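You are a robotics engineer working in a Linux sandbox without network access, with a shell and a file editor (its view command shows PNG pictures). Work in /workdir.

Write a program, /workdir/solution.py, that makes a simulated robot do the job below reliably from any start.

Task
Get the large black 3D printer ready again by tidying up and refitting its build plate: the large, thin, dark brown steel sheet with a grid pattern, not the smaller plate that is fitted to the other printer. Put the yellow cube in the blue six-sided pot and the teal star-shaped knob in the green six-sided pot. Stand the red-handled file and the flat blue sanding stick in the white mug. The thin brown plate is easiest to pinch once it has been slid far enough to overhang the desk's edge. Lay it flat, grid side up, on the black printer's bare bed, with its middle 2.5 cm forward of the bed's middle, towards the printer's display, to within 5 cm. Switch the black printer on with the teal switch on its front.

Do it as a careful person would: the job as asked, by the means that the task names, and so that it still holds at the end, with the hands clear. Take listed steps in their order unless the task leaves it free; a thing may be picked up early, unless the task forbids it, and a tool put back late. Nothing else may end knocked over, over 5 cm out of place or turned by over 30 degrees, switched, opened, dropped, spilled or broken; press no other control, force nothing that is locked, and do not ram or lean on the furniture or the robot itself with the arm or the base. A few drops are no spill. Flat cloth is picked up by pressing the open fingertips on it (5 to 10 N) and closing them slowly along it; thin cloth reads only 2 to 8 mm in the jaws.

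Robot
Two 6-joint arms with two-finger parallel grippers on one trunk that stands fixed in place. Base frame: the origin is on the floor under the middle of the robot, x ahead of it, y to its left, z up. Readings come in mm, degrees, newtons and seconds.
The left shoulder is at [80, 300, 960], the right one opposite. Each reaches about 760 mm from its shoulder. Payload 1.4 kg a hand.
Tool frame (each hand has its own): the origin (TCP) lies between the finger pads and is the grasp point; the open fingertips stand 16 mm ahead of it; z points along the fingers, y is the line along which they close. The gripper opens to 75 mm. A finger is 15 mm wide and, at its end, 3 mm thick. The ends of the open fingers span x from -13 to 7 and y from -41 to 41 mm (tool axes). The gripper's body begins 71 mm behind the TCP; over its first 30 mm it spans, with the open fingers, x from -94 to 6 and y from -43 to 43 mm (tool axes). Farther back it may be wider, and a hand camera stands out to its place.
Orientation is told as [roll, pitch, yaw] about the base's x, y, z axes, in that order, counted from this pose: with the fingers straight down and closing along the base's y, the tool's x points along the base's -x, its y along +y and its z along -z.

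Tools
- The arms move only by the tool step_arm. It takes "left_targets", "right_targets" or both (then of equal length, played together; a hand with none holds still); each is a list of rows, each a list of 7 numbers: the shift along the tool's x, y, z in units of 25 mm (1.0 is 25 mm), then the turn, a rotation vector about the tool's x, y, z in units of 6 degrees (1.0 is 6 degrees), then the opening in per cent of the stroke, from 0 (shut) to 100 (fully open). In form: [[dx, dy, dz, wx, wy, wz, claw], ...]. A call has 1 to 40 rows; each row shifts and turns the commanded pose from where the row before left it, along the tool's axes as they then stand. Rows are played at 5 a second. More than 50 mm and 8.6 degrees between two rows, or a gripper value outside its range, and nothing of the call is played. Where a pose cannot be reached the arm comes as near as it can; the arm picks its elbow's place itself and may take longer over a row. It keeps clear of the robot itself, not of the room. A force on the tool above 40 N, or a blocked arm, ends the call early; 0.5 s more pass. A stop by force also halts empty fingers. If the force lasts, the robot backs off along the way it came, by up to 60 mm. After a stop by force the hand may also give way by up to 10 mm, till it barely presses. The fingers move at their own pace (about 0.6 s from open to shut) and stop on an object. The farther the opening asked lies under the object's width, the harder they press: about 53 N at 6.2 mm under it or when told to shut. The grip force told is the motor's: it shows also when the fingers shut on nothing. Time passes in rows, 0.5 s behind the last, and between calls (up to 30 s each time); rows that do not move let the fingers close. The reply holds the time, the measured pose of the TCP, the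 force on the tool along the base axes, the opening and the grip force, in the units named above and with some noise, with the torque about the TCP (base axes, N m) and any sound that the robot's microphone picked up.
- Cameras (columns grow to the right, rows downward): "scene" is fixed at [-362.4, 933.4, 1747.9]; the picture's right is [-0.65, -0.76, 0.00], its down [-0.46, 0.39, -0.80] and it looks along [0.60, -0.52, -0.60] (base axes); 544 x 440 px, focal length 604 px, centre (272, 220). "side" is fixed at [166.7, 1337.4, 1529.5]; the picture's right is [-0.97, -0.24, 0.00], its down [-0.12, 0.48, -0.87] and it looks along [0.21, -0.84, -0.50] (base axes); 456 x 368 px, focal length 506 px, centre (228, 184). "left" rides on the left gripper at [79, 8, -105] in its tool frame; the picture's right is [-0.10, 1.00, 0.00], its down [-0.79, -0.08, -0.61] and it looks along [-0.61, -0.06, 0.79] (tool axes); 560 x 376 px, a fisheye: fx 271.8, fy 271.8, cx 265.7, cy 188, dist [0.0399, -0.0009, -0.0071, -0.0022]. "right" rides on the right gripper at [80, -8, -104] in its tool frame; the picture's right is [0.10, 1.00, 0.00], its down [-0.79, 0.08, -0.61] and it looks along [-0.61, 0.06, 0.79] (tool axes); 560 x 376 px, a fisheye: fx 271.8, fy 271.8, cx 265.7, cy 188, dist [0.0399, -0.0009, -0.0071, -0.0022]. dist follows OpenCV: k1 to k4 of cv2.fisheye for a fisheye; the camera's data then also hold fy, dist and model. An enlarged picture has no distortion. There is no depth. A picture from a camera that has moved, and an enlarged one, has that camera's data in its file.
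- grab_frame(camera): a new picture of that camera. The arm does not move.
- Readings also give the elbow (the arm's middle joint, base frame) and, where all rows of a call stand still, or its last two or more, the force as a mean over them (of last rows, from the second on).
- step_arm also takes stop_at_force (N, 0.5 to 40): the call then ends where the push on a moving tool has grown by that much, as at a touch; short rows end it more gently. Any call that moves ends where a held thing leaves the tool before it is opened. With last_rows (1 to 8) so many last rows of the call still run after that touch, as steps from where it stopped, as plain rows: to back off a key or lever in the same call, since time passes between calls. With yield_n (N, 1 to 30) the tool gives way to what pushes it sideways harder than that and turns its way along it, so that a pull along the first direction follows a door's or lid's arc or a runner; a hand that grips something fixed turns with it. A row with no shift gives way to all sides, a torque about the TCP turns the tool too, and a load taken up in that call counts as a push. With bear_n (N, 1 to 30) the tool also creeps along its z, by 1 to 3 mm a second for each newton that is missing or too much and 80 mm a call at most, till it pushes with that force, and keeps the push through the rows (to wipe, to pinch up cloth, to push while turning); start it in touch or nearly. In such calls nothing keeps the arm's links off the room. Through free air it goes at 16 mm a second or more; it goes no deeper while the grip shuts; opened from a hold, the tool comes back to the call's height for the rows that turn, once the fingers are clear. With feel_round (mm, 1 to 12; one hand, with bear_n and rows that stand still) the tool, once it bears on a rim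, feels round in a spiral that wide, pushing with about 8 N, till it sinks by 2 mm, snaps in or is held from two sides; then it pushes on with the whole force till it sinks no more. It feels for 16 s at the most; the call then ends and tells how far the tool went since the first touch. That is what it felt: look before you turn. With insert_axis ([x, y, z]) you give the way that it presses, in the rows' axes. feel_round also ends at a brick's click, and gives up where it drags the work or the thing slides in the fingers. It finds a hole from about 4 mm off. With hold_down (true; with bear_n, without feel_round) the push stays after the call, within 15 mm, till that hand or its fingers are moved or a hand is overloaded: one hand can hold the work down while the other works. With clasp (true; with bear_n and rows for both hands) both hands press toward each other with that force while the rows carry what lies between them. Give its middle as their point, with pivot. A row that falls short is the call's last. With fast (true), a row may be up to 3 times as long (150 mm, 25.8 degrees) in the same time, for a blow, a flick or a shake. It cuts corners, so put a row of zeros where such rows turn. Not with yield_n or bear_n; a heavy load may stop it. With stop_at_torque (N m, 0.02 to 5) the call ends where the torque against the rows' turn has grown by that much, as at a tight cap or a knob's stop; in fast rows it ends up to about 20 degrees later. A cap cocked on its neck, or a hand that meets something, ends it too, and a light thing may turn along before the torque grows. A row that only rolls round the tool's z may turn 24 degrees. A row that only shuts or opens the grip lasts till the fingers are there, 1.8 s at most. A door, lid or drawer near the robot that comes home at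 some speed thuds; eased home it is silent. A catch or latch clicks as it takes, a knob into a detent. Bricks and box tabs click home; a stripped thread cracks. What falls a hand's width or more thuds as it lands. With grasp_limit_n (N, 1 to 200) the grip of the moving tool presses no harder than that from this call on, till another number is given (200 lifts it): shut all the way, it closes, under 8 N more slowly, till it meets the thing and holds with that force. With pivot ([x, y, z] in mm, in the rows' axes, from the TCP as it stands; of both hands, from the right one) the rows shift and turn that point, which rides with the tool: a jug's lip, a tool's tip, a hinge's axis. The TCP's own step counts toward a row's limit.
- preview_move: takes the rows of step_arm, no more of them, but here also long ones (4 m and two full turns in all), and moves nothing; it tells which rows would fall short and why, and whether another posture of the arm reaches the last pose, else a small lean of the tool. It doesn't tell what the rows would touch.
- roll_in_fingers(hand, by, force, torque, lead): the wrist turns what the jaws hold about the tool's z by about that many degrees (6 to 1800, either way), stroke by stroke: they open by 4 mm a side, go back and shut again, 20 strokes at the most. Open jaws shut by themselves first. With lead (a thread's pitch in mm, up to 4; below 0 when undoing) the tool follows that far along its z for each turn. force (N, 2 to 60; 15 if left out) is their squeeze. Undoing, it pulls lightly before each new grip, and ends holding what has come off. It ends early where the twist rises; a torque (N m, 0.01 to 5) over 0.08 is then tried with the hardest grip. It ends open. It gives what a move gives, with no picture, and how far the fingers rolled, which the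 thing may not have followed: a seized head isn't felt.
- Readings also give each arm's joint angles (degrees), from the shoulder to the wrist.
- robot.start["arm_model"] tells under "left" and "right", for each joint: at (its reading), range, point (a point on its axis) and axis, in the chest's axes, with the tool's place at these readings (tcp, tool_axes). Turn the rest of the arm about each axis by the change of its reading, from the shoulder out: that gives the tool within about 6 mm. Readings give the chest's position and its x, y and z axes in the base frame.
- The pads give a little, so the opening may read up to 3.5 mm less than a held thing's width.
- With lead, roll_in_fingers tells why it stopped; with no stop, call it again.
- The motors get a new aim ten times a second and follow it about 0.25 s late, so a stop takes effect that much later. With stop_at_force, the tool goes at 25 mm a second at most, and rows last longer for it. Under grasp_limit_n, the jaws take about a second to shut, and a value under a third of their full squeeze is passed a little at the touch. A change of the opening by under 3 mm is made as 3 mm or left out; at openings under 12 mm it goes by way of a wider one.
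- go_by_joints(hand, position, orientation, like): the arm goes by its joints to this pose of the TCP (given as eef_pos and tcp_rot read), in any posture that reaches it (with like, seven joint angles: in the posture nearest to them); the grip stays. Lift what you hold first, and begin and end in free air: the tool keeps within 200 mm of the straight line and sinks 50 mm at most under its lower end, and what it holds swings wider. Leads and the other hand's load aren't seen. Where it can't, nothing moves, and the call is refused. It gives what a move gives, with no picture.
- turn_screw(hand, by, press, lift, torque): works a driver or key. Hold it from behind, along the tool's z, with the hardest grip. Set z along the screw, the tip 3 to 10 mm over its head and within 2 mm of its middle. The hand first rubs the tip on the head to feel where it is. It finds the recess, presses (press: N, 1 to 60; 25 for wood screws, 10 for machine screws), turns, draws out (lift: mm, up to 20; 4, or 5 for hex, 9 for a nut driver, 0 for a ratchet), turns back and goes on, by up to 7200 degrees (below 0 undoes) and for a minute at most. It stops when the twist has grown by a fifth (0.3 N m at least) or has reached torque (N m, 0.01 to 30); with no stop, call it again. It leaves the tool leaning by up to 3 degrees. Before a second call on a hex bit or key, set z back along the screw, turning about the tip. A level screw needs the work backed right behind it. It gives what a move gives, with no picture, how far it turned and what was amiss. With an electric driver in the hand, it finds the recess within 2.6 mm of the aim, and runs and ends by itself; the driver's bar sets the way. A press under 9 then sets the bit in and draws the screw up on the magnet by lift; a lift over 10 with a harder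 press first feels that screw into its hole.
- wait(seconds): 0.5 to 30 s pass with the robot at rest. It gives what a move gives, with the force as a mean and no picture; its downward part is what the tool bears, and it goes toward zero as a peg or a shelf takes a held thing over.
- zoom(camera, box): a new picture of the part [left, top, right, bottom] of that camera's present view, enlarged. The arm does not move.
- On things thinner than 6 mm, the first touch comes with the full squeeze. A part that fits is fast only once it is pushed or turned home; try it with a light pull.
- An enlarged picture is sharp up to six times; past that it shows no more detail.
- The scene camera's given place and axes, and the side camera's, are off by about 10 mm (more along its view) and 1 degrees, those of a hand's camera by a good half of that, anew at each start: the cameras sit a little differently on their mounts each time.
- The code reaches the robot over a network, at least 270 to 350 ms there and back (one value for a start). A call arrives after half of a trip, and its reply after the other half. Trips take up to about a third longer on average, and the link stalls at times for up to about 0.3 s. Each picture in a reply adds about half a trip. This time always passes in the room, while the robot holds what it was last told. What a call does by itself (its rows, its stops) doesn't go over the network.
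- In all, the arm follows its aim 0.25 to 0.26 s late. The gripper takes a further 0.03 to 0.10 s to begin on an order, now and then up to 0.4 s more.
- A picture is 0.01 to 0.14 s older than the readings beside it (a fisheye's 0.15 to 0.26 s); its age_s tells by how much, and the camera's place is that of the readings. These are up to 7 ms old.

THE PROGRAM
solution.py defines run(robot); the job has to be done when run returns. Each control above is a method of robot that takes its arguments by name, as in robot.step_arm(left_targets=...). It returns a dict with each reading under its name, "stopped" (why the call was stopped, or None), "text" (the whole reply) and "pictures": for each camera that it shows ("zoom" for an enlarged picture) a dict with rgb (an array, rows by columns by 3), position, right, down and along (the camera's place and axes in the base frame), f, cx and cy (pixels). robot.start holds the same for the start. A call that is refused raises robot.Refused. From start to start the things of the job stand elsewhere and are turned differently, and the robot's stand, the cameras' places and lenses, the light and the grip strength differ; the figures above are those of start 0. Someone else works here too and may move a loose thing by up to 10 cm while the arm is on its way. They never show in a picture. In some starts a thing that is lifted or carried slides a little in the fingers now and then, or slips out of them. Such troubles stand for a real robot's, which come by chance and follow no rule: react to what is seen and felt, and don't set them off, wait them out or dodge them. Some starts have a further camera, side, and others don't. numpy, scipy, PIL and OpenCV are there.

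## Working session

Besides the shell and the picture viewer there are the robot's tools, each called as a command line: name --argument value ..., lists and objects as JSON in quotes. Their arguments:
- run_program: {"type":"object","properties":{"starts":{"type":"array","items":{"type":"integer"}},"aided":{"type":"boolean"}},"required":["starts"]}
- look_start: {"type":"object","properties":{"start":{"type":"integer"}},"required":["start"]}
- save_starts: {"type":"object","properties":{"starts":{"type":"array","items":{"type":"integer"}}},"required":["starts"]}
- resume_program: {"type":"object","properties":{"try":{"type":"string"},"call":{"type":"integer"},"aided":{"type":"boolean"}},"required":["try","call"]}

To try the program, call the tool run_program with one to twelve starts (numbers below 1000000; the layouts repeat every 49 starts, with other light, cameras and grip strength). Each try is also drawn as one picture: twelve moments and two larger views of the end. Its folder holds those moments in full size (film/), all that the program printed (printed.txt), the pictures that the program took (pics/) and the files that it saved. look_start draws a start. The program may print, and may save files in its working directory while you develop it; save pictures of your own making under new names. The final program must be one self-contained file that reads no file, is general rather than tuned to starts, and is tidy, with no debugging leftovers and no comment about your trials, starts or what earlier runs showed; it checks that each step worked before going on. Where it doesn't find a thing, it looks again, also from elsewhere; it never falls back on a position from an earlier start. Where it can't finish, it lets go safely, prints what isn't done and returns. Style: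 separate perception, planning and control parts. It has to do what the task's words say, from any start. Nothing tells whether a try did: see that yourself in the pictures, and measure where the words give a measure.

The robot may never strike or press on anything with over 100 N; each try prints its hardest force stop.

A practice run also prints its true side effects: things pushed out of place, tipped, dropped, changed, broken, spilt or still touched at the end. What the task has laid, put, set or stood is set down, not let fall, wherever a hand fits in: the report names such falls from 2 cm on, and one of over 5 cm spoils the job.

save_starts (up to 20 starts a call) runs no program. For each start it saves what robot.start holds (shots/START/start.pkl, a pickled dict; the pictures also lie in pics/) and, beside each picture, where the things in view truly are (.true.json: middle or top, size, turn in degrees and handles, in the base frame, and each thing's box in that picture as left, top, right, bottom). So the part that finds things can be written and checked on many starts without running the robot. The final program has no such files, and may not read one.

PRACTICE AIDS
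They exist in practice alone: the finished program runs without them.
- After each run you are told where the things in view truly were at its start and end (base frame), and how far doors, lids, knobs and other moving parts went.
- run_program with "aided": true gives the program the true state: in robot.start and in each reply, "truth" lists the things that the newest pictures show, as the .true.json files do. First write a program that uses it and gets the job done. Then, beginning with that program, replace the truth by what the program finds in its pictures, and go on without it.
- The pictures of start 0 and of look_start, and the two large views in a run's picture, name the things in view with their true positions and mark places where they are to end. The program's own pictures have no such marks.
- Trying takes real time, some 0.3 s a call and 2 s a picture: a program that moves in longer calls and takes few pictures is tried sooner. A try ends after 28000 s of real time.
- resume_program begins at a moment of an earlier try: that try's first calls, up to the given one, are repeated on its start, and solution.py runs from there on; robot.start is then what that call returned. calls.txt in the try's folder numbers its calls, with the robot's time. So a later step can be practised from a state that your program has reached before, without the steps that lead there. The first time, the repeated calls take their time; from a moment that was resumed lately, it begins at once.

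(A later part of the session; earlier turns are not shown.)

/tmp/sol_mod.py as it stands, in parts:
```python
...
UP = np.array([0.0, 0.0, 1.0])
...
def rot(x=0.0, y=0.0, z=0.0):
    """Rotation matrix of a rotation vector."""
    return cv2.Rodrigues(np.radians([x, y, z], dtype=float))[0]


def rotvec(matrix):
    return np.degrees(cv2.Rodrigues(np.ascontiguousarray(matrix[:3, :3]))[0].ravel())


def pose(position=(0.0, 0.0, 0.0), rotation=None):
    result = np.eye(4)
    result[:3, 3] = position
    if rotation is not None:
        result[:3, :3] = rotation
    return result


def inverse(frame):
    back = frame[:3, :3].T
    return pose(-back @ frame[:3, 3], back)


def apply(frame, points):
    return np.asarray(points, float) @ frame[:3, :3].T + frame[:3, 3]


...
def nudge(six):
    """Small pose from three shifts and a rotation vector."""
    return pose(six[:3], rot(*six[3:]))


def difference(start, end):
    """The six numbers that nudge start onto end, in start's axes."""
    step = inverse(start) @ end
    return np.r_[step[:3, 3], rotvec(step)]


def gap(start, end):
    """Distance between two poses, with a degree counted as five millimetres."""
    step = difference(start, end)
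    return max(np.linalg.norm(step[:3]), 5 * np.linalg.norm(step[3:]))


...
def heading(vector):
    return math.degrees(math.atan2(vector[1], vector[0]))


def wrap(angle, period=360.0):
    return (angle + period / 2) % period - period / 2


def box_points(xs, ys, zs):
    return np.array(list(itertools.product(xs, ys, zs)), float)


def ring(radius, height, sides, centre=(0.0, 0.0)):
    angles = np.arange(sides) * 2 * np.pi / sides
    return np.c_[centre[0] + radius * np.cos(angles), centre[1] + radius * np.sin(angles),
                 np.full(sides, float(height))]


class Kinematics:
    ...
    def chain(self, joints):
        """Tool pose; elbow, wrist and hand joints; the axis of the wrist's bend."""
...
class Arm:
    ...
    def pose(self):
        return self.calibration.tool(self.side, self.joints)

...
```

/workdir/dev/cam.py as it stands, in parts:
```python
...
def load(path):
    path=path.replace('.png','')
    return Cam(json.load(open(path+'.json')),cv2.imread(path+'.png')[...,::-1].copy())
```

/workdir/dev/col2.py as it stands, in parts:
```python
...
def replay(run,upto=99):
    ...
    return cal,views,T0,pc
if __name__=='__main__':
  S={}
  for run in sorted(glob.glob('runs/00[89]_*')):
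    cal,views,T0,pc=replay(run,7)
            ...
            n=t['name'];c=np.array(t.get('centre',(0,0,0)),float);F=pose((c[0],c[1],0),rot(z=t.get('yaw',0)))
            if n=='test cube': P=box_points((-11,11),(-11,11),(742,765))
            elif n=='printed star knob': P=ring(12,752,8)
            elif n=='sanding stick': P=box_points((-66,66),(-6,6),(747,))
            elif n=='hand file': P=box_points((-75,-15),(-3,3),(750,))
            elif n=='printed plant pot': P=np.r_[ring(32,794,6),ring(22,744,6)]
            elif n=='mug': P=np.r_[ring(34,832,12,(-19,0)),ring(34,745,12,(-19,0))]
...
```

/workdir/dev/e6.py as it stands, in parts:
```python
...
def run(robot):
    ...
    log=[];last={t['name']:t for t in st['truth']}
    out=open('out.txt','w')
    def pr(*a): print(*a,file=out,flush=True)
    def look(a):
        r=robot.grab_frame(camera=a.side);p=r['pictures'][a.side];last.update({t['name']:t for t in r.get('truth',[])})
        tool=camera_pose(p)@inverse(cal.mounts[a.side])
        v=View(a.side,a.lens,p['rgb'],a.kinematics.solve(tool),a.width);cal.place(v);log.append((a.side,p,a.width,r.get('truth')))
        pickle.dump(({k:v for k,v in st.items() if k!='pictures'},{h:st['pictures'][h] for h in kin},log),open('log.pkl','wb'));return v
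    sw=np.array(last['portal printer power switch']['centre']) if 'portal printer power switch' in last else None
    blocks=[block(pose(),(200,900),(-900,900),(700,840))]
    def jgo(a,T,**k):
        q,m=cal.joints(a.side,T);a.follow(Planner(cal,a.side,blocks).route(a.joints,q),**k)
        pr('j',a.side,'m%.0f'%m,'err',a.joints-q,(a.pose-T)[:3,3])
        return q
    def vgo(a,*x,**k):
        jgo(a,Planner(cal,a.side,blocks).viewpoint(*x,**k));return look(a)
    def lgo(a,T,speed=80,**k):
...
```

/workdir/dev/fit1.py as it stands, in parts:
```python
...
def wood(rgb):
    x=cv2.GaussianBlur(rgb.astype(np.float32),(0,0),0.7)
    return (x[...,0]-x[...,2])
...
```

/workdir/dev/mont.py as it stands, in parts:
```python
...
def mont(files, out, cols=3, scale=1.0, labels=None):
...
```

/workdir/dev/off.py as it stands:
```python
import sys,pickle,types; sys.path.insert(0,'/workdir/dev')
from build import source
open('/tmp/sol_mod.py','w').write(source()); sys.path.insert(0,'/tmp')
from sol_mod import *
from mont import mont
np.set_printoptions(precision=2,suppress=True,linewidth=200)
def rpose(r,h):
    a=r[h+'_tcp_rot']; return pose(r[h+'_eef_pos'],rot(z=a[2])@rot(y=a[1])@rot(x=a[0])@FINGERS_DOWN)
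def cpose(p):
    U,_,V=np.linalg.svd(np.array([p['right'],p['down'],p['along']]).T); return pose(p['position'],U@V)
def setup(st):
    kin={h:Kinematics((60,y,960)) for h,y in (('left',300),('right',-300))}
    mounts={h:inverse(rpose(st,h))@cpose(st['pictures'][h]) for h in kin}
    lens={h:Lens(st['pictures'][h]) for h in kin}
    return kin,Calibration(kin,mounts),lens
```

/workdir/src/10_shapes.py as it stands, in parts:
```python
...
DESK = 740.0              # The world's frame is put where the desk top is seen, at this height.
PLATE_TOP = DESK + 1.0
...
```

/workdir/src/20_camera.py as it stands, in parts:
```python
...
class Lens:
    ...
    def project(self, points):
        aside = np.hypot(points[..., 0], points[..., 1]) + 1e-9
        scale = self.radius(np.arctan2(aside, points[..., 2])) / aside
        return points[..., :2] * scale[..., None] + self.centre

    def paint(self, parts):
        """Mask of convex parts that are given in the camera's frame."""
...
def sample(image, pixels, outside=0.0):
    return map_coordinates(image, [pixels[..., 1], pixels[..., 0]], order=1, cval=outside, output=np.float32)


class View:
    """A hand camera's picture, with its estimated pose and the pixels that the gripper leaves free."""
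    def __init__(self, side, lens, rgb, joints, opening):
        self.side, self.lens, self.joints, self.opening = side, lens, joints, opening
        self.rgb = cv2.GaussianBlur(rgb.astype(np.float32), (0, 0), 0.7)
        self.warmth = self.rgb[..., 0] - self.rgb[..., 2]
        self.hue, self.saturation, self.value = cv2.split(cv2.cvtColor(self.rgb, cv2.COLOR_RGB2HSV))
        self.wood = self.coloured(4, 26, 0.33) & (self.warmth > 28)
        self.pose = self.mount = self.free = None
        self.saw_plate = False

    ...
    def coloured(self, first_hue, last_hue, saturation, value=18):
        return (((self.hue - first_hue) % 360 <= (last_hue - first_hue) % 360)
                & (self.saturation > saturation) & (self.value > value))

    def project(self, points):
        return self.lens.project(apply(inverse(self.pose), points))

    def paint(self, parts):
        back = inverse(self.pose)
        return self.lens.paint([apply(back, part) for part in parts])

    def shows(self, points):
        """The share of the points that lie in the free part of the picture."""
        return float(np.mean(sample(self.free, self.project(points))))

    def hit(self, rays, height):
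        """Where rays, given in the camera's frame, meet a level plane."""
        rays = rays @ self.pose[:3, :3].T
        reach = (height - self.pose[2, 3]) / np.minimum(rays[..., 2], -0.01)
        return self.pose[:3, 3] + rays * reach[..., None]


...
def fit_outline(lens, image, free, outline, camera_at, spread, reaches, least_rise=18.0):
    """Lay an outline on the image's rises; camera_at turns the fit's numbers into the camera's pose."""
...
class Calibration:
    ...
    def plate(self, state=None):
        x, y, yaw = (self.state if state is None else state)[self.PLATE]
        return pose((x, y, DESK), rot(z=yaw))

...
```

View /workdir/v/a.png

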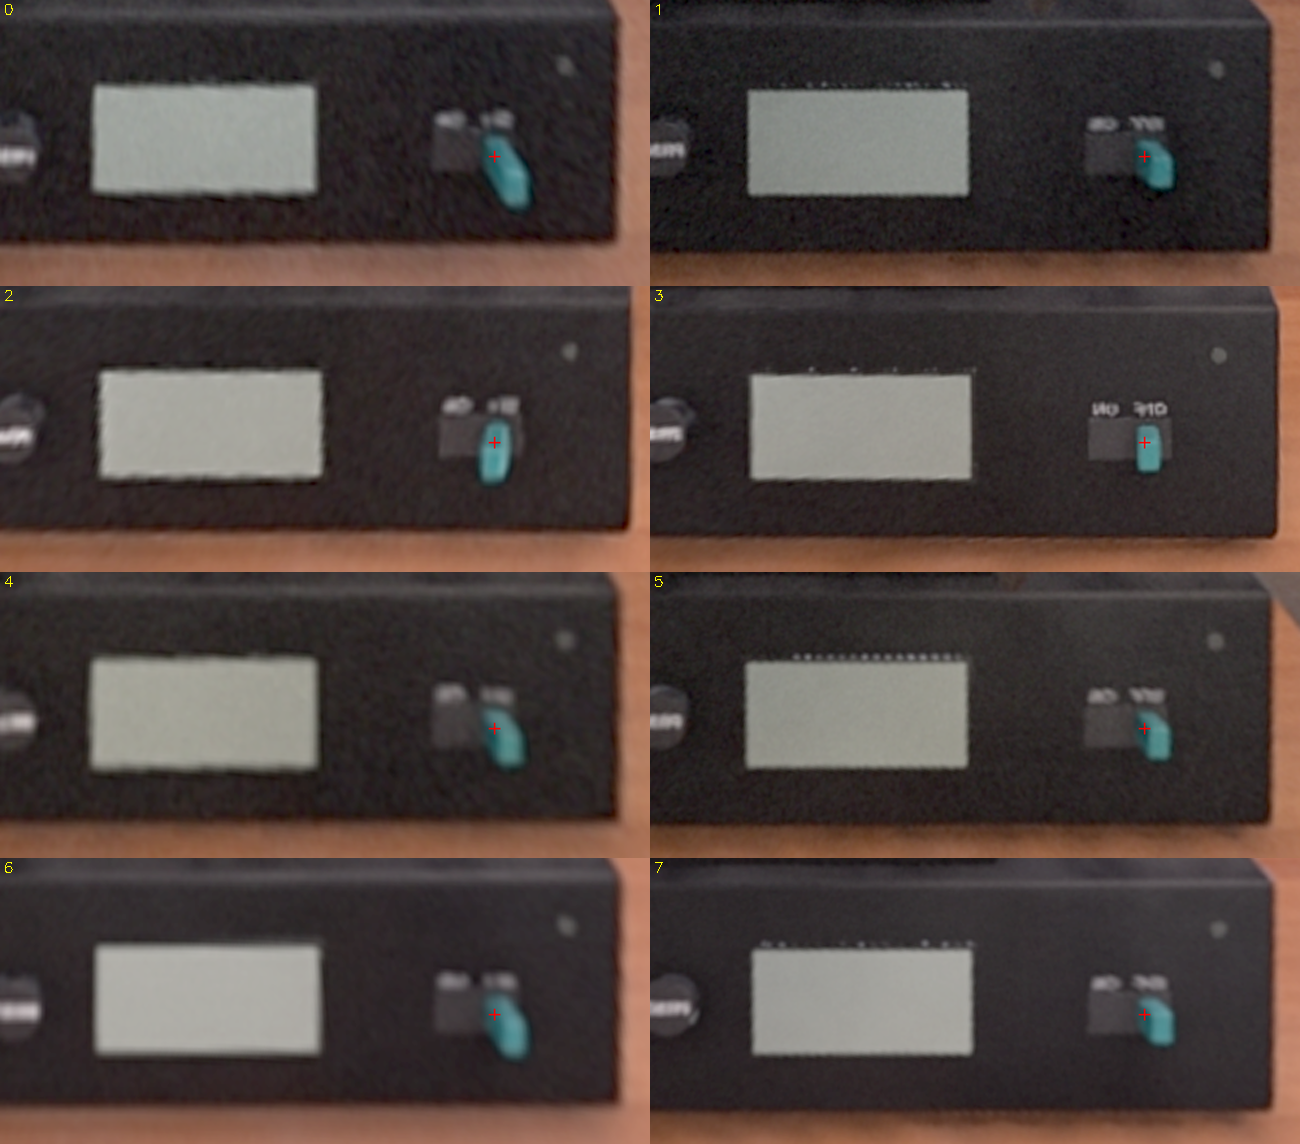

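```bash
cd /workdir && cat >> src/10_shapes.py <<'E'


def drum(radius, low, high, sides=16, centre=(0.0, 0.0)):
    return np.r_[ring(radius, low, sides, centre), ring(radius, high, sides, centre)]


@dataclass(frozen=True, eq=False)
class Kind:
    """What a thing looks like. Its frame lies in its foot; a rod runs along x."""

    name: str
    colour: tuple           # First and last hue and least saturation; empty for a pale thing.
    parts: list             # Convex pieces that have this colour.
    turns: tuple            # Headings to begin a fit with; empty for a rod.
    extent: tuple           # Spans along x and y, a radius round them, and the height.

    @property
    def middle(self):
        return np.concatenate(self.parts).mean(axis=0)


MUG_RADIUS, MUG_HEIGHT, POT_HEIGHT, FLOOR = 39.0, 95.0, 56.0, 6.0
POT_PARTS = [np.r_[ring(27.0, 0.0, 6), ring(36.0, POT_HEIGHT, 6)]]
POT_EXTENT = ((0, 0), (0, 0), 36.0, POT_HEIGHT)
CUBE = Kind("yellow cube", (31, 60, 0.5), [box_points((-12.5, 12.5), (-12.5, 12.5), (0, 25))], (0, 30, 60),
            ((-12.5, 12.5), (-12.5, 12.5), 0.0, 25.0))
KNOB = Kind("teal knob", (160, 203, 0.36),
            [drum(14.5, 0, 12), drum(7.5, 12, 24), *(drum(6.5, 0, 12, 10, at) for at in ring(14.3, 0, 5)[:, :2])],
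            (0, 24, 48), ((0, 0), (0, 0), 20.0, 24.0))
STICK = Kind("sanding stick", (212, 245, 0.38), [box_points((-70, 70), (-9, 9), (0.5, 6.7))], (),
             ((-70, 70), (-9, 9), 0.0, 7.0))
FILE = Kind("file", (345, 6, 0.5),
            [np.r_[box_points((-34.5, 34.5), (-7, 7), (3.5, 8.5)), box_points((-34.5, 34.5), (-4, 4), (0, 12))]], (),
            ((-35, 125), (-7, 7), 0.0, 12.0))
BLUE_POT = Kind("blue pot", (212, 335, 0.22), POT_PARTS, (0, 20, 40), POT_EXTENT)
GREEN_POT = Kind("green pot", (33, 158, 0.2), POT_PARTS, (0, 20, 40), POT_EXTENT)
MUG = Kind("white mug", (), [drum(MUG_RADIUS, 2.0, MUG_HEIGHT, 24)], (0,), ((0, 0), (0, 0), 78.0, MUG_HEIGHT))

# The printer's frame lies on the desk under the switch when that is off; x runs towards its back.
PANEL = pose((0.0, 0.0, 54.0), rot(y=-64.5))      # At the switch, z out of the panel and x up along it.
SWITCH_TRAVEL, SWITCH_WIDTH, SWITCH_HEIGHT = 14.0, 8.0, 12.0
DISPLAY = Kind("printer", (), [apply(PANEL, box_points((-14, 26), (-152.5, -68.5), (-SWITCH_HEIGHT / 2,)))], (0,), ())
BED_FRONT, BED_Y, BED_HEIGHT = 160.0, -132.0, 145.0
SHEET_GOAL = np.array([260.0, BED_Y, BED_HEIGHT])
E
cat > src/30_things.py <<'E'
# ======================================================================================
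# Perception: things
# ======================================================================================

LYING = np.diag(np.array([25.0, 25.0, 0.05, 0.05, 0.05, 20.0]) ** 2)


def silhouette(parts, eye):
    """Points on the outline of convex parts as seen from the eye, and the direction in which it runs."""
    along = np.concatenate(parts).mean(axis=0) - eye
    right = np.cross(along, (0.3, 0.7, 0.1))
    axes = np.array([axis / np.linalg.norm(axis) for axis in (right, np.cross(along, right), along)])

    def flat(points):
        seen = (points - eye) @ axes.T
        return np.float32(1000 * seen[:, :2] / seen[:, 2:])

    hulls = [part[cv2.convexHull(flat(part), returnPoints=False).ravel()] for part in parts]
    points, runs = [], []
    for hull in hulls:
        others = [flat(other) for other in hulls if other is not hull]
        for start, end in zip(hull, np.roll(hull, -1, axis=0)):
            count = math.ceil(np.linalg.norm(end - start) / 2.5)
            edge = start + (np.arange(count)[:, None] + 0.5) / count * (end - start)
            for point, place in zip(edge, flat(edge).tolist()):
                if all(cv2.pointPolygonTest(other, place, False) < 0 for other in others):
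                    points.append(point)
                    runs.append((end - start) / np.linalg.norm(end - start))
    return np.array(points), np.array(runs)


def colour_mask(view, kind):
    return (view.coloured(*kind.colour) if kind.colour else view.pale) & view.free


def painted(view, kind, frame):
    return view.paint([apply(frame, part) for part in kind.parts]) & view.free


def fit_thing(view, kind, frame, spread=LYING, reaches=((12, 7), (4, 2))):
    """Refine a thing's pose by its outline; give the pose and a quality from 0 to 1."""
    mask = colour_mask(view, kind)
    own = mask & painted(view, kind, frame)
    if own.sum() < 25:
        return frame, 0.0
    tint = np.median(view.rgb[own], axis=0)
    unlike = -view.value if kind is DISPLAY else np.linalg.norm(np.cross(view.rgb, tint / np.linalg.norm(tint)), axis=-1)
    for stage in reaches:
        camera = inverse(frame) @ view.pose
        fit = fit_outline(view.lens, unlike, view.free, silhouette(kind.parts, camera[:3, 3]),
                          lambda six: inverse(nudge(six)) @ camera, spread, stage, least_rise=7.0)
        frame = frame @ nudge(fit.change)
    body = painted(view, kind, frame)
    filled = (mask & body).sum() / max(1, body.sum())
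    return frame, fit.share * min(1.0, filled / 0.75) * min(1.0, fit.shown.mean() / 0.55)


def colour_spots(view, kind, foot):
    """Rough poses of a thing from the patches of its colour."""
    mask = cv2.morphologyEx(colour_mask(view, kind).astype(np.uint8), cv2.MORPH_OPEN, np.ones((3, 3), np.uint8))
    count, labels, stats, _ = cv2.connectedComponentsWithStats(mask)
    for label in range(1, count):
        if stats[label, cv2.CC_STAT_AREA] < 40:
            continue
        hits = view.hit(view.lens.rays[labels == label], foot + kind.middle[2])
        centre = (hits.mean(axis=0) + np.median(hits, axis=0)) / 2
        if np.linalg.norm(centre - view.pose[:3, 3]) > 750:
            continue
        longest = np.linalg.eigh(np.cov(hits[:, :2].T))[1][:, 1]
        frames = [pose(centre, rot(z=turn)) @ pose(-kind.middle) for turn in kind.turns or (heading(longest),)]
        if 0.3 < len(hits) / max(1, painted(view, kind, frames[0]).sum()) < 2.2:
            yield from frames


def mug_spots(view):
    """Rough poses of upright pale cylinders with wood beside and before them."""
    grid = np.array([(x, y, DESK) for x in range(250, 1000, 8) for y in range(-100, 850, 8)])
    away = (grid - view.pose[:3, 3]) * (1, 1, 0)
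    away /= np.linalg.norm(away, axis=1, keepdims=True) + 1e-9
    aside = np.cross(away, UP)

    def share(mask, offsets):
        points = [grid + a * aside + b * away + c * UP for a, b, c in offsets]
        return sample(mask & view.free, view.project(np.array(points))).mean(axis=0)

    inside = share(view.pale, [*itertools.product((-28, 0, 28), (0,), (10, 45, 80)), (0, -28, 5), (0, 28, 90)])
    outside = share(view.wood, [*itertools.product((-48, 48), (0,), (0, 40, 80)), (0, -48, 0), (-34, -34, 0), (34, -34, 0)])
    score = inside * outside
    for _ in range(2):
        best = grid[score.argmax()]
        if score.max() > 0.35:
            yield pose(best)
        score[np.linalg.norm(grid - best, axis=1) < 25] = 0.0


def blade_contrast(view, frame):
    """How plainly a file's blade shows ahead of its handle."""
    grid = box_points(np.arange(42.0, 118.0, 3.0), np.arange(-10.0, 10.1, 1.0), (6.0,)).reshape(-1, 21, 3)
    pixels = view.project(apply(frame, grid))
    rows = (sample(view.free, pixels) > 0.99).all(axis=1)
    if rows.sum() < 4:
        return None
    colours = np.dstack([sample(view.rgb[..., channel], pixels[rows]) for channel in range(3)])
    return float(np.abs(np.median(np.diff(colours, axis=1), axis=0)).sum())


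def with_blade(view, frame, before):
    """Turn a file's frame so that x points along its blade; None if that can't be told."""
    ways = [frame, frame @ pose(rotation=rot(z=180))]
    ahead, behind = (blade_contrast(view, way) for way in ways)
    if before is not None and gap(before, min(ways, key=lambda way: gap(before, way))) < 25:
        return min(ways, key=lambda way: gap(before, way))
    if ahead is None or behind is None or max(ahead, behind) < 1.4 * min(ahead, behind):
        return None
    return ways[int(behind > ahead)]


def find(view, kind, before=None):
    """Pose and quality of the best match for a thing that stands on the desk or the plate."""
    foot = DESK if kind in (BLUE_POT, GREEN_POT, MUG, DISPLAY) else PLATE_TOP
    starts = mug_spots(view) if kind is MUG else colour_spots(view, kind, foot)
    spread = np.diag(np.array([25.0, 25.0, 8.0, 0.7, 0.7, 3.0]) ** 2) if kind is DISPLAY else LYING
    best, most = None, 0.0
    for start in itertools.chain([] if before is None else [before], starts):
        frame, quality = fit_thing(view, kind, start, spread)
        if quality > most:
            best, most = frame, quality
        if most > 0.9:
            break
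    if kind is FILE and best is not None:
        best = with_blade(view, best, before)
    return (best, most) if best is not None else (None, 0.0)
E
python3 - <<'E'
s=open('/workdir/src/20_camera.py').read()
s=s.replace('''        self.pose = self.mount = self.free = None
''','''        self.light = float(np.median(self.value[self.wood])) if self.wood.sum() > 500 else 130.0
        self.pale = (self.saturation < 0.36) & (self.value > 0.45 * self.light) & ~self.wood
        self.pose = self.mount = self.free = None
''')
open('/workdir/src/20_camera.py','w').write(s)
E
cat > dev/t3.py <<'E'
from col2 import *
import time,os
KINDS={'cube':CUBE,'knob':KNOB,'stick':STICK,'file':FILE,'blue':BLUE_POT,'green':GREEN_POT,'mug':MUG,'lcd':DISPLAY}
def truths(T0,views):
    out={}
    for t in T0+[t for v in views[:11] for t in v.truth]:
        n=t['name'];c=np.array(t.get('centre',(0,0,0)),float);F=pose((c[0],c[1],740),rot(z=t.get('yaw',0)))
        k={'test cube':'cube','printed star knob':'knob','sanding stick':'stick','hand file':'file','mug':'mug','portal printer power switch':'lcd'}.get(n)
        if n=='printed plant pot':
            for v in views:
                m=painted(v,BLUE_POT,F)
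                if m.sum()>300: k='blue' if np.median(v.hue[m])>180 else 'green';break
        if k=='file': F=F@pose((-45,0,0))
        if k=='mug': F=F@pose((-19,0,0))
        if k: out.setdefault(k,F)
    return out
def data():
    if os.path.exists('/tmp/data.pkl') and len(sys.argv)<3: return pickle.load(open('/tmp/data.pkl','rb'))
    D=[]
    for run in sorted(glob.glob('runs/00[89]_*')):
        cal,views,T0,pc=replay(run,11);T=truths(T0,views)
        D.append((run,T,pc,[(v.side,v.lens,v.raw,v.joints,v.opening,v.pose,v.mount,v.saw_plate) for v in views]))
    pickle.dump(D,open('/tmp/data.pkl','wb'));return D
def mk(a):
    v=View(*a[:5]);v.place(*a[5:7]);v.raw=a[2];v.saw_plate=a[7];return v
if __name__=='__main__':
  R={k:[] for k in KINDS}
  for run,T,pc,vs in data():
    for i,a in enumerate(vs):
        if i>(10 if '008' in run else 6): continue
        v=mk(a)
        for k,kind in KINDS.items():
            if len(sys.argv)>1 and k not in sys.argv[1].split(','): continue
            if k not in T: continue
            t=time.time();f,q=find(v,kind);dt=time.time()-t
            sh=v.shows(apply(T[k],np.concatenate(kind.parts)))
            d=difference(T[k],f) if f is not None else np.full(6,np.nan)
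            if f is not None: d[:3]=(f-T[k])[:3,3]
            d[5]=wrap(d[5],{'cube':90,'knob':72,'stick':180,'file':360,'blue':60,'green':60,'mug':1,'lcd':360}[k])
            R[k].append((run[5:],i,sh,q,d,dt,np.linalg.norm(v.pose[:3,3]-T[k][:3,3]),v.saw_plate))
  for k,r in R.items():
    if not r: continue
    ok=[x for x in r if np.hypot(*x[4][:2])<15]
    bad=[x for x in r if np.hypot(*x[4][:2])>=15]
    vis=[x for x in r if x[2]>0.95 and x[6]<600]
    E=np.array([x[4] for x in ok if x[3]>0.5 and x[7]])
    print(k,'vis',len(vis),'q pct',np.percentile([x[3] for x in vis],(0,5,25,50)),'err mean',E.mean(0)[[0,1,2,5]],'sd',E.std(0)[[0,1,2,5]],'max',np.abs(E).max(0)[[0,1,2,5]],'t %.2f'%np.mean([x[5] for x in r]))
    print('   missed',[(x[0],x[1],round(float(x[3]),2),int(x[6])) for x in vis if x[3]<0.55][:10])
    print('   false',[(x[0],x[1],round(float(x[3]),2),int(np.hypot(*x[4][:2]))) for x in sorted(bad,key=lambda x:-x[3])[:5]])
E
time python3 dev/t3.py
```

```text
cube vis 61 q pct [0.48 0.53 0.58 0.62] err mean [ 0.58 -0.81  1.    1.9 ] sd [ 1.09  1.19  0.   11.26] max [ 4.42  5.9   1.01 42.1 ] t 0.05
   missed [('008_start44', 1, 0.5, 426), ('009_start12', 2, 0.53, 545), ('009_start44', 1, 0.52, 425), ('009_start44', 5, 0.48, 302), ('009_start48', 5, 0.53, 272)]
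   false [('009_start34', 3, 0.24, 237)]
knob vis 63 q pct [0.62 0.68 0.78 0.85] err mean [ 0.37 -0.01  1.    0.42] sd [0.3  0.39 0.   1.42] max [1.07 1.39 1.   4.07] t 0.06
   missed []
   false [('009_start19', 1, 0.21, 747)]
stick vis 60 q pct [0.36 0.9  0.94 0.96] err mean [ 0.75  0.    0.99 -0.05] sd [0.27 0.41 0.01 0.14] max [1.37 1.25 1.01 0.65] t 0.02
   missed [('008_start0', 9, 0.36, 439)]
   false [('009_start19', 4, 0.4, 49), ('009_start12', 4, 0.38, 49), ('008_start0', 4, 0.38, 49), ('008_start0', 9, 0.36, 248), ('008_start5', 4, 0.34, 49)]
file vis 49 q pct [0.  0.  0.7 0.8] err mean [ 0.15  0.22  1.   -0.05] sd [0.48 2.93 0.   0.53] max [1.39 8.26 1.   1.25] t 0.02
   missed [('008_start44', 4, 0.0, 276), ('008_start5', 4, 0.0, 308), ('009_start10', 3, 0.5, 301), ('009_start10', 4, 0.0, 271), ('009_start19', 5, 0.0, 303), ('009_start30', 5, 0.0, 283), ('009_start34', 5, 0.0, 266), ('009_start44', 4, 0.0, 276)]
   false [('009_start10', 3, 0.5, 467), ('008_start3', 1, 0.44, 471), ('009_start19', 1, 0.33, 498), ('009_start19', 2, 0.31, 490), ('009_start12', 1, 0.26, 424)]
blue vis 32 q pct [0.58 0.63 0.75 0.82] err mean [ 0.96  0.35 -0.02  4.07] sd [ 0.72  0.56  0.01 27.48] max [ 2.95  2.63  0.04 29.97] t 0.06
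   missed []
   false [('008_start5', 7, 0.11, 305), ('009_start10', 6, 0.11, 196), ('009_start17', 6, 0.11, 217), ('009_start19', 6, 0.1, 196), ('008_start44', 7, 0.09, 220)]
green vis 35 q pct [0.46 0.6  0.76 0.91] err mean [ 0.73  0.02 -0.02  4.51] sd [ 0.62  0.69  0.01 27.67] max [ 2.58  1.83  0.03 29.98] t 0.02
   missed [('008_start5', 4, 0.46, 314)]
   false [('009_start10', 1, 0.09, 34), ('008_start3', 1, 0.01, 50)]
mug vis 29 q pct [0.6  0.63 0.7  0.78] err mean [ 2.46  1.11  0.   -0.05] sd [1.11 1.26 0.02 0.28] max [4.47 4.73 0.05 0.49] t 0.05
   missed []
   false [('008_start44', 3, 0.54, 284), ('009_start10', 2, 0.52, 470), ('009_start30', 5, 0.5, 267), ('008_start3', 10, 0.49, 371), ('008_start3', 6, 0.43, 404)]
lcd vis 31 q pct [0.81 0.94 1.   1.  ] err mean [-2.12  3.41  4.53 -0.02] sd [1.65 5.75 3.47 0.18] max [ 5.12 14.57 12.76  0.34] t 0.04
   missed []
   false [('008_start3', 5, 1.0, 20), ('008_start44', 0, 1.0, 23), ('009_start10', 0, 1.0, 19), ('009_start12', 0, 1.0, 20), ('009_start34', 0, 1.0, 34)]
real	0m38.997s
user	0m39.121s
sys	0m0.670s
```

```bash
cd /workdir && cat > dev/t4.py <<'E'
from t3 import *
def overlay(v,kind,f,half=None,size=280):
    cam=inverse(f)@v.pose;P,_=silhouette(kind.parts,cam[:3,3]);px=v.project(apply(f,P))
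    c=(px.max(0)+px.min(0))/2;h=half or max(np.ptp(px,axis=0))/2*1.25+6;s=size/2/h
    M=np.array([[s,0,size/2-s*c[0]],[0,s,size/2-s*c[1]]])
    im=cv2.warpAffine((255*(v.raw/255.)**0.7).astype(np.uint8)[...,::-1],M,(size,size),flags=cv2.INTER_CUBIC)
    for p in px@M[:,:2].T+M[:,2]: cv2.circle(im,tuple(np.round(p).astype(int).tolist()),1,(0,255,0) if kind is not GREEN_POT else (255,0,255),-1)
    return im
if __name__=='__main__':
    D={d[0][5:]:d for d in pickle.load(open('/tmp/data.pkl','rb'))};ims=[];labs=[]
    for a in sys.argv[1:]:
        k,run,i=a.split(':');v=mk(D[run][3][int(i)]);f,q=find(v,KINDS[k])
        if f is None: f=D[run][1][k]
        ims.append(overlay(v,KINDS[k],f));labs.append(a+' %.2f'%q)
    mont(ims,'v/a.png',5,1,labs)
E
python3 dev/t4.py cube:009_start44:5 cube:009_start48:5 cube:008_start0:6 cube:008_start0:3 cube:008_start44:1 file:008_start0:5 file:008_start0:3 file:008_start44:4 file:009_start19:5 file:009_start10:3 blue:008_start0:3 blue:008_start0:2 green:008_start0:2 green:008_start5:4 mug:008_start0:1 mug:008_start44:3 mug:009_start10:2 mug:009_start30:5 mug:008_start44:1 lcd:008_start0:8
```

```text
(no output)
```

View /workdir/v/a.png

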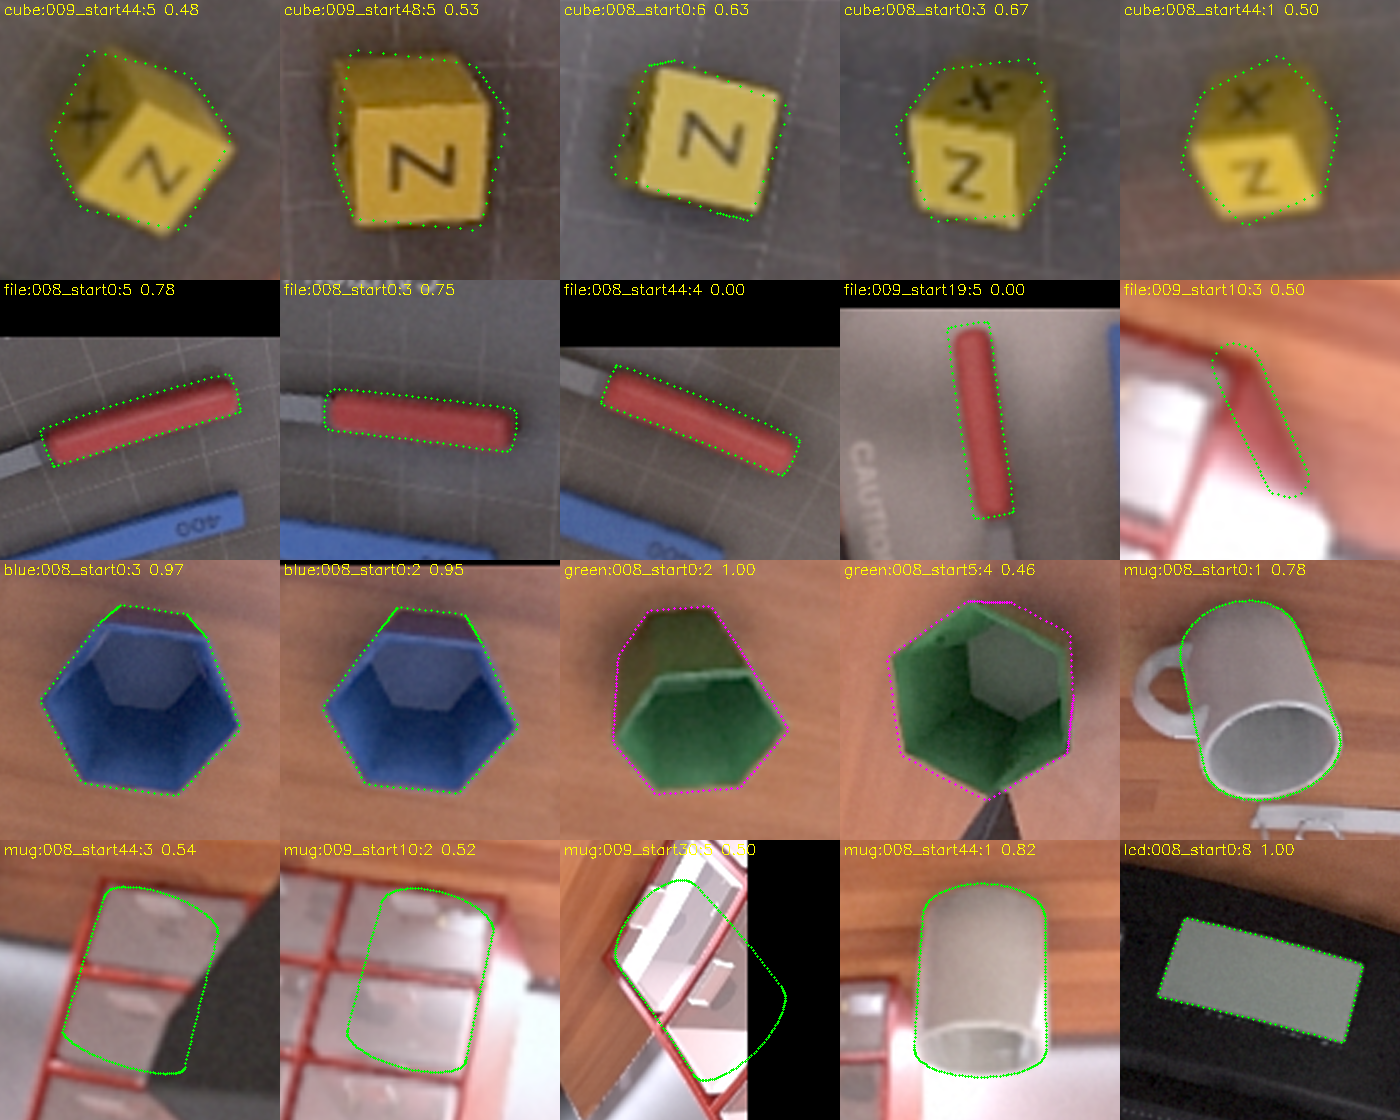

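```bash
cd /workdir && python3 - <<'E'
s=open('src/30_things.py').read()
s=s.replace('''    unlike = -view.value if kind is DISPLAY else np.linalg.norm(np.cross(view.rgb, tint / np.linalg.norm(tint)), axis=-1)
''','''    import os
    M=os.environ.get('M','A')
    unlike = np.linalg.norm(np.cross(view.rgb, tint / np.linalg.norm(tint)), axis=-1)
    if M=='B': unlike=unlike*150/(np.linalg.norm(view.rgb,axis=-1)+30)
    if M=='C': unlike=cv2.GaussianBlur(np.float32(~mask)*60,(0,0),1.0)
    if M=='D': unlike=unlike*220/(np.linalg.norm(view.rgb,axis=-1)+100)
    if kind is DISPLAY: unlike=-view.value
''')
open('src/30_things.py','w').write(s)
s=open('src/10_shapes.py').read()
s=s.replace("box_points((-34.5, 34.5), (-7, 7), (3.5, 8.5)), box_points((-34.5, 34.5), (-4, 4), (0, 12))","box_points((-33.5, 33.5), (-6.8, 6.8), (4, 8)), box_points((-33.5, 33.5), (-3, 3), (0, 12))")
open('src/10_shapes.py','w').write(s)
E
for m in B C D; do echo == $m; M=$m python3 dev/t3.py cube,knob,stick,file,blue,green | grep -v -e missed -e false; done
```

```text
== B
cube vis 61 q pct [0.55 0.57 0.6  0.63] err mean [ 1.4  -0.    1.    1.02] sd [0.76 1.15 0.   9.2 ] max [ 3.65  4.61  1.01 38.4 ] t 0.06
knob vis 63 q pct [0.68 0.75 0.83 0.9 ] err mean [ 1.3  -0.25  1.    0.06] sd [0.43 0.91 0.   0.98] max [2.84 2.07 1.   3.38] t 0.06
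stick vis 60 q pct [0.25 0.93 0.95 0.97] err mean [ 0.96  0.17  1.   -0.06] sd [0.3  0.71 0.01 0.15] max [1.8  3.07 1.01 0.56] t 0.03
file vis 49 q pct [0.   0.   0.63 0.75] err mean [ 0.54  0.93  1.   -0.46] sd [0.42 1.8  0.   0.65] max [1.31 6.31 1.01 2.06] t 0.02
blue vis 32 q pct [0.23 0.39 0.52 0.57] err mean [ 1.5   1.36 -0.02  4.18] sd [ 1.44  2.41  0.01 26.37] max [ 3.96 11.52  0.04 29.97] t 0.07
green vis 35 q pct [0.24 0.44 0.52 0.59] err mean [ 2.8   0.89 -0.01 -2.12] sd [ 1.59  2.48  0.01 25.25] max [ 5.87 11.5   0.03 29.96] t 0.03
== C
cube vis 61 q pct [0.57 0.6  0.7  0.77] err mean [ 0.91 -0.14  1.   -0.18] sd [0.7  0.71 0.   6.78] max [ 2.29  3.27  1.01 33.51] t 0.04
knob vis 63 q pct [0.25 0.45 0.6  0.72] err mean [ 0.89 -0.36  0.99 -0.27] sd [0.51 0.49 0.   2.91] max [2.35 1.66 1.   9.52] t 0.07
stick vis 60 q pct [0.23 0.51 0.75 0.87] err mean [0.92 0.42 0.99 0.01] sd [0.28 1.31 0.01 0.56] max [1.82 3.77 1.01 1.77] t 0.02
file vis 49 q pct [0.   0.   0.7  0.83] err mean [0.66 1.85 1.   0.01] sd [0.36 3.1  0.   0.43] max [ 1.34 11.72  1.01  1.5 ] t 0.02
blue vis 32 q pct [0.4  0.43 0.54 0.63] err mean [ 1.65  1.65 -0.01 -5.08] sd [ 1.68  2.66  0.01 27.28] max [ 4.89 11.43  0.04 29.92] t 0.06
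green vis 35 q pct [0.36 0.47 0.62 0.69] err mean [ 2.37  0.93 -0.01 -2.88] sd [ 1.24  1.57  0.01 26.14] max [ 6.5   6.61  0.02 29.89] t 0.03
== D
cube vis 61 q pct [0.52 0.55 0.58 0.63] err mean [ 1.3  -0.35  1.    1.78] sd [ 0.85  0.99  0.   10.94] max [ 4.08  4.37  1.01 40.09] t 0.06
knob vis 63 q pct [0.73 0.74 0.84 0.88] err mean [ 1.09 -0.19  1.    0.01] sd [0.38 0.7  0.   1.12] max [2.3  2.2  1.   2.91] t 0.06
stick vis 60 q pct [0.32 0.92 0.94 0.96] err mean [ 0.89  0.12  0.99 -0.06] sd [0.28 0.59 0.01 0.14] max [1.69 2.6  1.01 0.54] t 0.02
file vis 49 q pct [0.   0.   0.66 0.76] err mean [ 0.39  0.58  1.   -0.44] sd [0.44 1.51 0.   0.73] max [1.27 6.12 1.01 2.43] t 0.02
blue vis 32 q pct [0.33 0.42 0.57 0.67] err mean [ 1.39  1.08 -0.02  7.61] sd [ 1.26  1.66  0.01 26.07] max [ 4.29  8.95  0.04 29.98] t 0.07
green vis 35 q pct [0.42 0.5  0.59 0.65] err mean [ 1.9   0.47 -0.01 -0.02] sd [ 1.19  1.27  0.01 26.1 ] max [ 5.73  5.51  0.03 29.79] t 0.03
```

```bash
cd /workdir && cat > /tmp/c.py <<'E'
import sys; sys.path.insert(0,'/workdir/dev')
from t3 import *
D=pickle.load(open('/tmp/data.pkl','rb'))
V=[(mk(a),T) for run,T,pc,vs in D for a in vs[:7]]
V=[(v,T) for v,T in V if v.saw_plate and v.shows(apply(T['cube'],CUBE.parts[0]))>0.95 and np.linalg.norm(v.pose[:3,3]-T['cube'][:3,3])<400]
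for M in 'AC':
  os.environ['M']=M
  for h,z0 in ((12.5,0),(12,0.5),(11.5,1),(11.5,3)):
    K=replace(CUBE,parts=[box_points((-h,h),(-h,h),(z0,12.5+h))]);E=[]
    for v,T in V:
        f,q=find(v,K);d=difference(T['cube'],f);E.append([q,*(f-T['cube'])[:2,3],wrap(d[5],90)])
    E=np.array(E);print(M,h,z0,len(E),E.mean(0),E.std(0),np.abs(E).max(0),E[:,0].min())
E
python3 /tmp/c.py
```

```text
A 12.5 0 32 [ 0.62  0.9  -0.57  1.87] [0.07 0.74 0.71 9.54] [ 0.77  2.5   2.23 17.89] 0.48333333333333334
A 12 0.5 32 [ 0.6   0.23 -0.42  2.69] [ 0.12  1.24  0.87 10.39] [ 0.87  3.02  2.82 24.68] 0.4166666666666667
A 11.5 1 32 [ 0.58  0.3  -0.27  0.26] [ 0.15  1.95  1.24 14.03] [ 0.87  4.76  3.79 36.92] 0.3333333333333333
A 11.5 3 32 [ 0.56 -0.67 -0.21 -3.33] [ 0.13  2.22  1.37 12.89] [ 0.81  3.9   3.01 37.85] 0.3448275862068966
C 12.5 0 32 [ 0.79  0.94 -0.19  0.48] [0.11 0.34 0.48 3.89] [0.97 1.65 1.36 8.58] 0.5666666666666667
C 12 0.5 32 [0.6  0.34 0.07 1.35] [0.1  0.96 0.62 7.72] [ 0.92  3.13  1.41 15.26] 0.45
C 11.5 1 32 [ 0.51 -0.41  0.34  3.56] [ 0.08  1.34  0.83 11.29] [ 0.68  2.84  2.24 22.58] 0.31666666666666665
C 11.5 3 32 [ 0.51 -1.    0.68  1.44] [ 0.08  2.28  1.12 11.77] [ 0.69  4.66  3.06 21.78] 0.3275862068965517
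```

```bash
cd /workdir && python3 - <<'E'
s=open('src/30_things.py').read()
a=s.index("    import os\n"); b=s.index("    for stage in reaches:")
s=s[:a]+'''    unlike = -view.rgb[..., 1] if kind.face else np.linalg.norm(np.cross(view.rgb, tint / np.linalg.norm(tint)), axis=-1)
'''+s[b:]
s=s.replace("silhouette(kind.parts, camera[:3, 3])","silhouette(kind.face or kind.parts, camera[:3, 3])")
s=s.replace("reaches=((12, 7), (4, 2))","reaches=((12, 8), (5, 3), (2,))")
open('src/30_things.py','w').write(s)
s=open('src/10_shapes.py').read()
s=s.replace('''    extent: tuple           # Spans along x and y, a radius round them, and the height.
''','''    extent: tuple           # Spans along x and y, a radius round them, and the height.
    face: tuple = ()        # A bright face, where that stands out better than the colour does.
''')
s=s.replace("((-12.5, 12.5), (-12.5, 12.5), 0.0, 25.0))","((-12.5, 12.5), (-12.5, 12.5), 0.0, 25.0), (box_points((-12.3, 12.3), (-12.3, 12.3), (25,)),))")
s=s.replace('''DISPLAY = Kind("printer", (), [apply(PANEL, box_points((-14, 26), (-152.5, -68.5), (-SWITCH_HEIGHT / 2,)))], (0,), ())''','''SCREEN = apply(PANEL, box_points((-14, 26), (-152.5, -68.5), (-SWITCH_HEIGHT / 2,)))
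DISPLAY = Kind("printer", (), [SCREEN], (0,), (), (SCREEN,))''')
open('src/10_shapes.py','w').write(s)
E
python3 dev/t3.py cube,file,green,lcd; cat > /tmp/l.py <<'E'
import sys; sys.path.insert(0,'/workdir/dev')
from t3 import *
for run,T,pc,vs in pickle.load(open('/tmp/data.pkl','rb'))[:4]:
    for a in vs[7:9]:
        v=mk(a);f,q=find(v,DISPLAY);print(run,(f-T['lcd'])[:3,3],rotvec(f),q,'cam',v.pose[:3,3]-T['lcd'][:3,3])
E
python3 /tmp/l.py
```

```text
cube vis 61 q pct [0.95 0.97 1.   1.  ] err mean [0.38 0.05 1.   0.3 ] sd [0.26 0.41 0.   0.93] max [1.21 1.25 1.01 4.02] t 0.02
   missed []
   false []
file vis 49 q pct [0.   0.   0.66 0.77] err mean [-0.02 -0.15  1.   -0.47] sd [0.6  1.99 0.   0.99] max [2.24 6.6  1.01 5.73] t 0.03
   missed [('008_start44', 4, 0.0, 276), ('008_start5', 4, 0.0, 308), ('009_start10', 4, 0.0, 271), ('009_start19', 5, 0.0, 303), ('009_start30', 5, 0.0, 283), ('009_start34', 5, 0.0, 266), ('009_start44', 4, 0.0, 276)]
   false [('008_start3', 1, 0.42, 466), ('009_start19', 1, 0.26, 502), ('008_start5', 1, 0.25, 477), ('009_start19', 2, 0.23, 501), ('009_start48', 1, 0.19, 498)]
green vis 35 q pct [0.47 0.6  0.75 0.9 ] err mean [ 0.85  0.06 -0.03  5.07] sd [ 0.58  0.69  0.01 27.48] max [ 2.59  1.87  0.06 29.97] t 0.03
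   missed [('008_start5', 4, 0.47, 314)]
   false [('008_start3', 1, 0.01, 49)]
lcd vis 31 q pct [0.81 0.93 1.   1.  ] err mean [-2.27  2.34  4.83 -0.01] sd [1.79 5.3  3.88 0.2 ] max [ 5.28 14.3  14.24  0.4 ] t 0.05
   missed []
   false [('008_start0', 0, 1.0, 15), ('008_start3', 5, 1.0, 22), ('008_start44', 0, 1.0, 27), ('008_start44', 5, 1.0, 15), ('009_start10', 0, 1.0, 21)]
runs/008_start0 [-0.99 -1.85  4.03] [-0.27  0.16 -0.2 ] 1.0 cam [-122.35 -157.78  396.56]
runs/008_start0 [-0.12  0.45  0.07] [ 0.11 -0.99  0.14] 1.0 cam [-161.12 -100.01  247.96]
runs/008_start3 [-1.9   3.42  5.21] [ 0.3  -0.27  0.28] 1.0 cam [-172.95   45.83  385.28]
runs/008_start3 [ 1.4   0.94 -1.35] [-0.4  -0.55 -0.29] 1.0 cam [-160.62   -6.57  238.03]
runs/008_start44 [-5.28 -2.37  7.51] [-0.21  0.19 -0.27] 1.0 cam [-226.82 -150.5   396.97]
runs/008_start44 [-0.6  -0.17  0.41] [-0.12 -1.12 -0.05] 1.0 cam [-170.25  -88.37  247.82]
runs/008_start5 [-3.06 -0.73  5.73] [-0.14 -0.52 -0.04] 1.0 cam [-186.7  -149.28  392.27]
runs/008_start5 [-0.3   2.14 -0.59] [ 0.26 -0.76  0.24] 1.0 cam [-177.25  -90.83  242.6 ]
```

```bash
cd /workdir && cat > /tmp/c.py <<'E'
import sys; sys.path.insert(0,'/workdir/dev')
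from t3 import *
D=pickle.load(open('/tmp/data.pkl','rb'))
V=[(mk(a),T) for run,T,pc,vs in D for a in vs[:7]]
V=[(v,T) for v,T in V if v.saw_plate and v.shows(apply(T['file'],FILE.parts[0]))>0.95 and np.linalg.norm(v.pose[:3,3]-T['file'][:3,3])<500]
A=[[blade_contrast(v,T['file']@pose(rotation=rot(z=z))) or np.nan for z in (0,180)] for v,T in V]
A=np.array(A);print(np.sort(A[:,0]).round());print(np.sort(A[:,1]).round())
for l,w,c in ((33.5,6.8,3),(34.5,6.8,3),(35,6.8,3),(35,7,3),(35,7,4),(35,7,2),(35,6.5,3)):
    K=replace(FILE,parts=[np.r_[box_points((-l,l),(-w,w),(c,12-c)),box_points((-l,l),(-w+c,w-c),(0,12))]]);E=[]
    for v,T in V:
        f,q=find(v,K);d=difference(T['file'],f);E.append([q,*(f-T['file'])[:2,3],wrap(d[5],180)])
    E=np.array(E);print(l,w,c,len(E),E.mean(0),E.std(0),np.abs(E).max(0),E[:,0].min())
E
python3 /tmp/c.py
```

```text
[187. 221. 243. 255. 260. 261. 264. 268. 271. 272. 279. 282. 282. 285. 286. 309. 311. 316. 319. 323. 325. 328. 335. 336. 338. 339. 345. 349. 350. 384. 386. 407. 411. 417. 436. 449.  nan  nan  nan
  nan]
[ 9. 10. 11. 12. 12. 14. 15. 15. 16. 17. 18. 18. 18. 18. 18. 19. 21. 21. 22. 22. 22. 23. 23. 24. 24. 24. 25. 26. 27. 27. 29. 32. 32. 33. 40. 44. 49. nan nan nan]
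33.5 6.8 3 40 [ 0.84  0.34 -0.29 -0.02] [0.1  0.38 0.69 0.41] [1.   1.42 1.42 0.85] 0.5789473684210527
34.5 6.8 3 40 [ 0.79  0.34 -0.52  0.07] [0.09 0.4  0.71 0.44] [0.92 1.42 1.84 1.03] 0.48717948717948717
35 6.8 3 40 [ 0.76  0.35 -0.84  0.07] [0.1  0.39 0.99 0.45] [0.92 1.39 2.41 0.98] 0.5
35 7 3 40 [ 0.74  0.36 -0.86  0.1 ] [0.11 0.38 1.   0.51] [0.92 1.32 2.41 1.29] 0.4064187218992795
35 7 4 40 [ 0.74 11.38 -4.49 -2.23] [ 0.09 69.02 23.47 13.95] [  0.88 442.43 150.92  89.28] 0.47549276120704687
35 7 2 40 [ 0.67  0.39 -1.13  0.29] [0.15 0.46 1.04 1.01] [0.9  1.28 3.48 2.09] 0.30244018005212037
35 6.5 3 40 [ 0.75  0.33 -0.81  0.05] [0.1  0.41 0.96 0.42] [0.91 1.38 2.41 1.19] 0.4473684210526316
```

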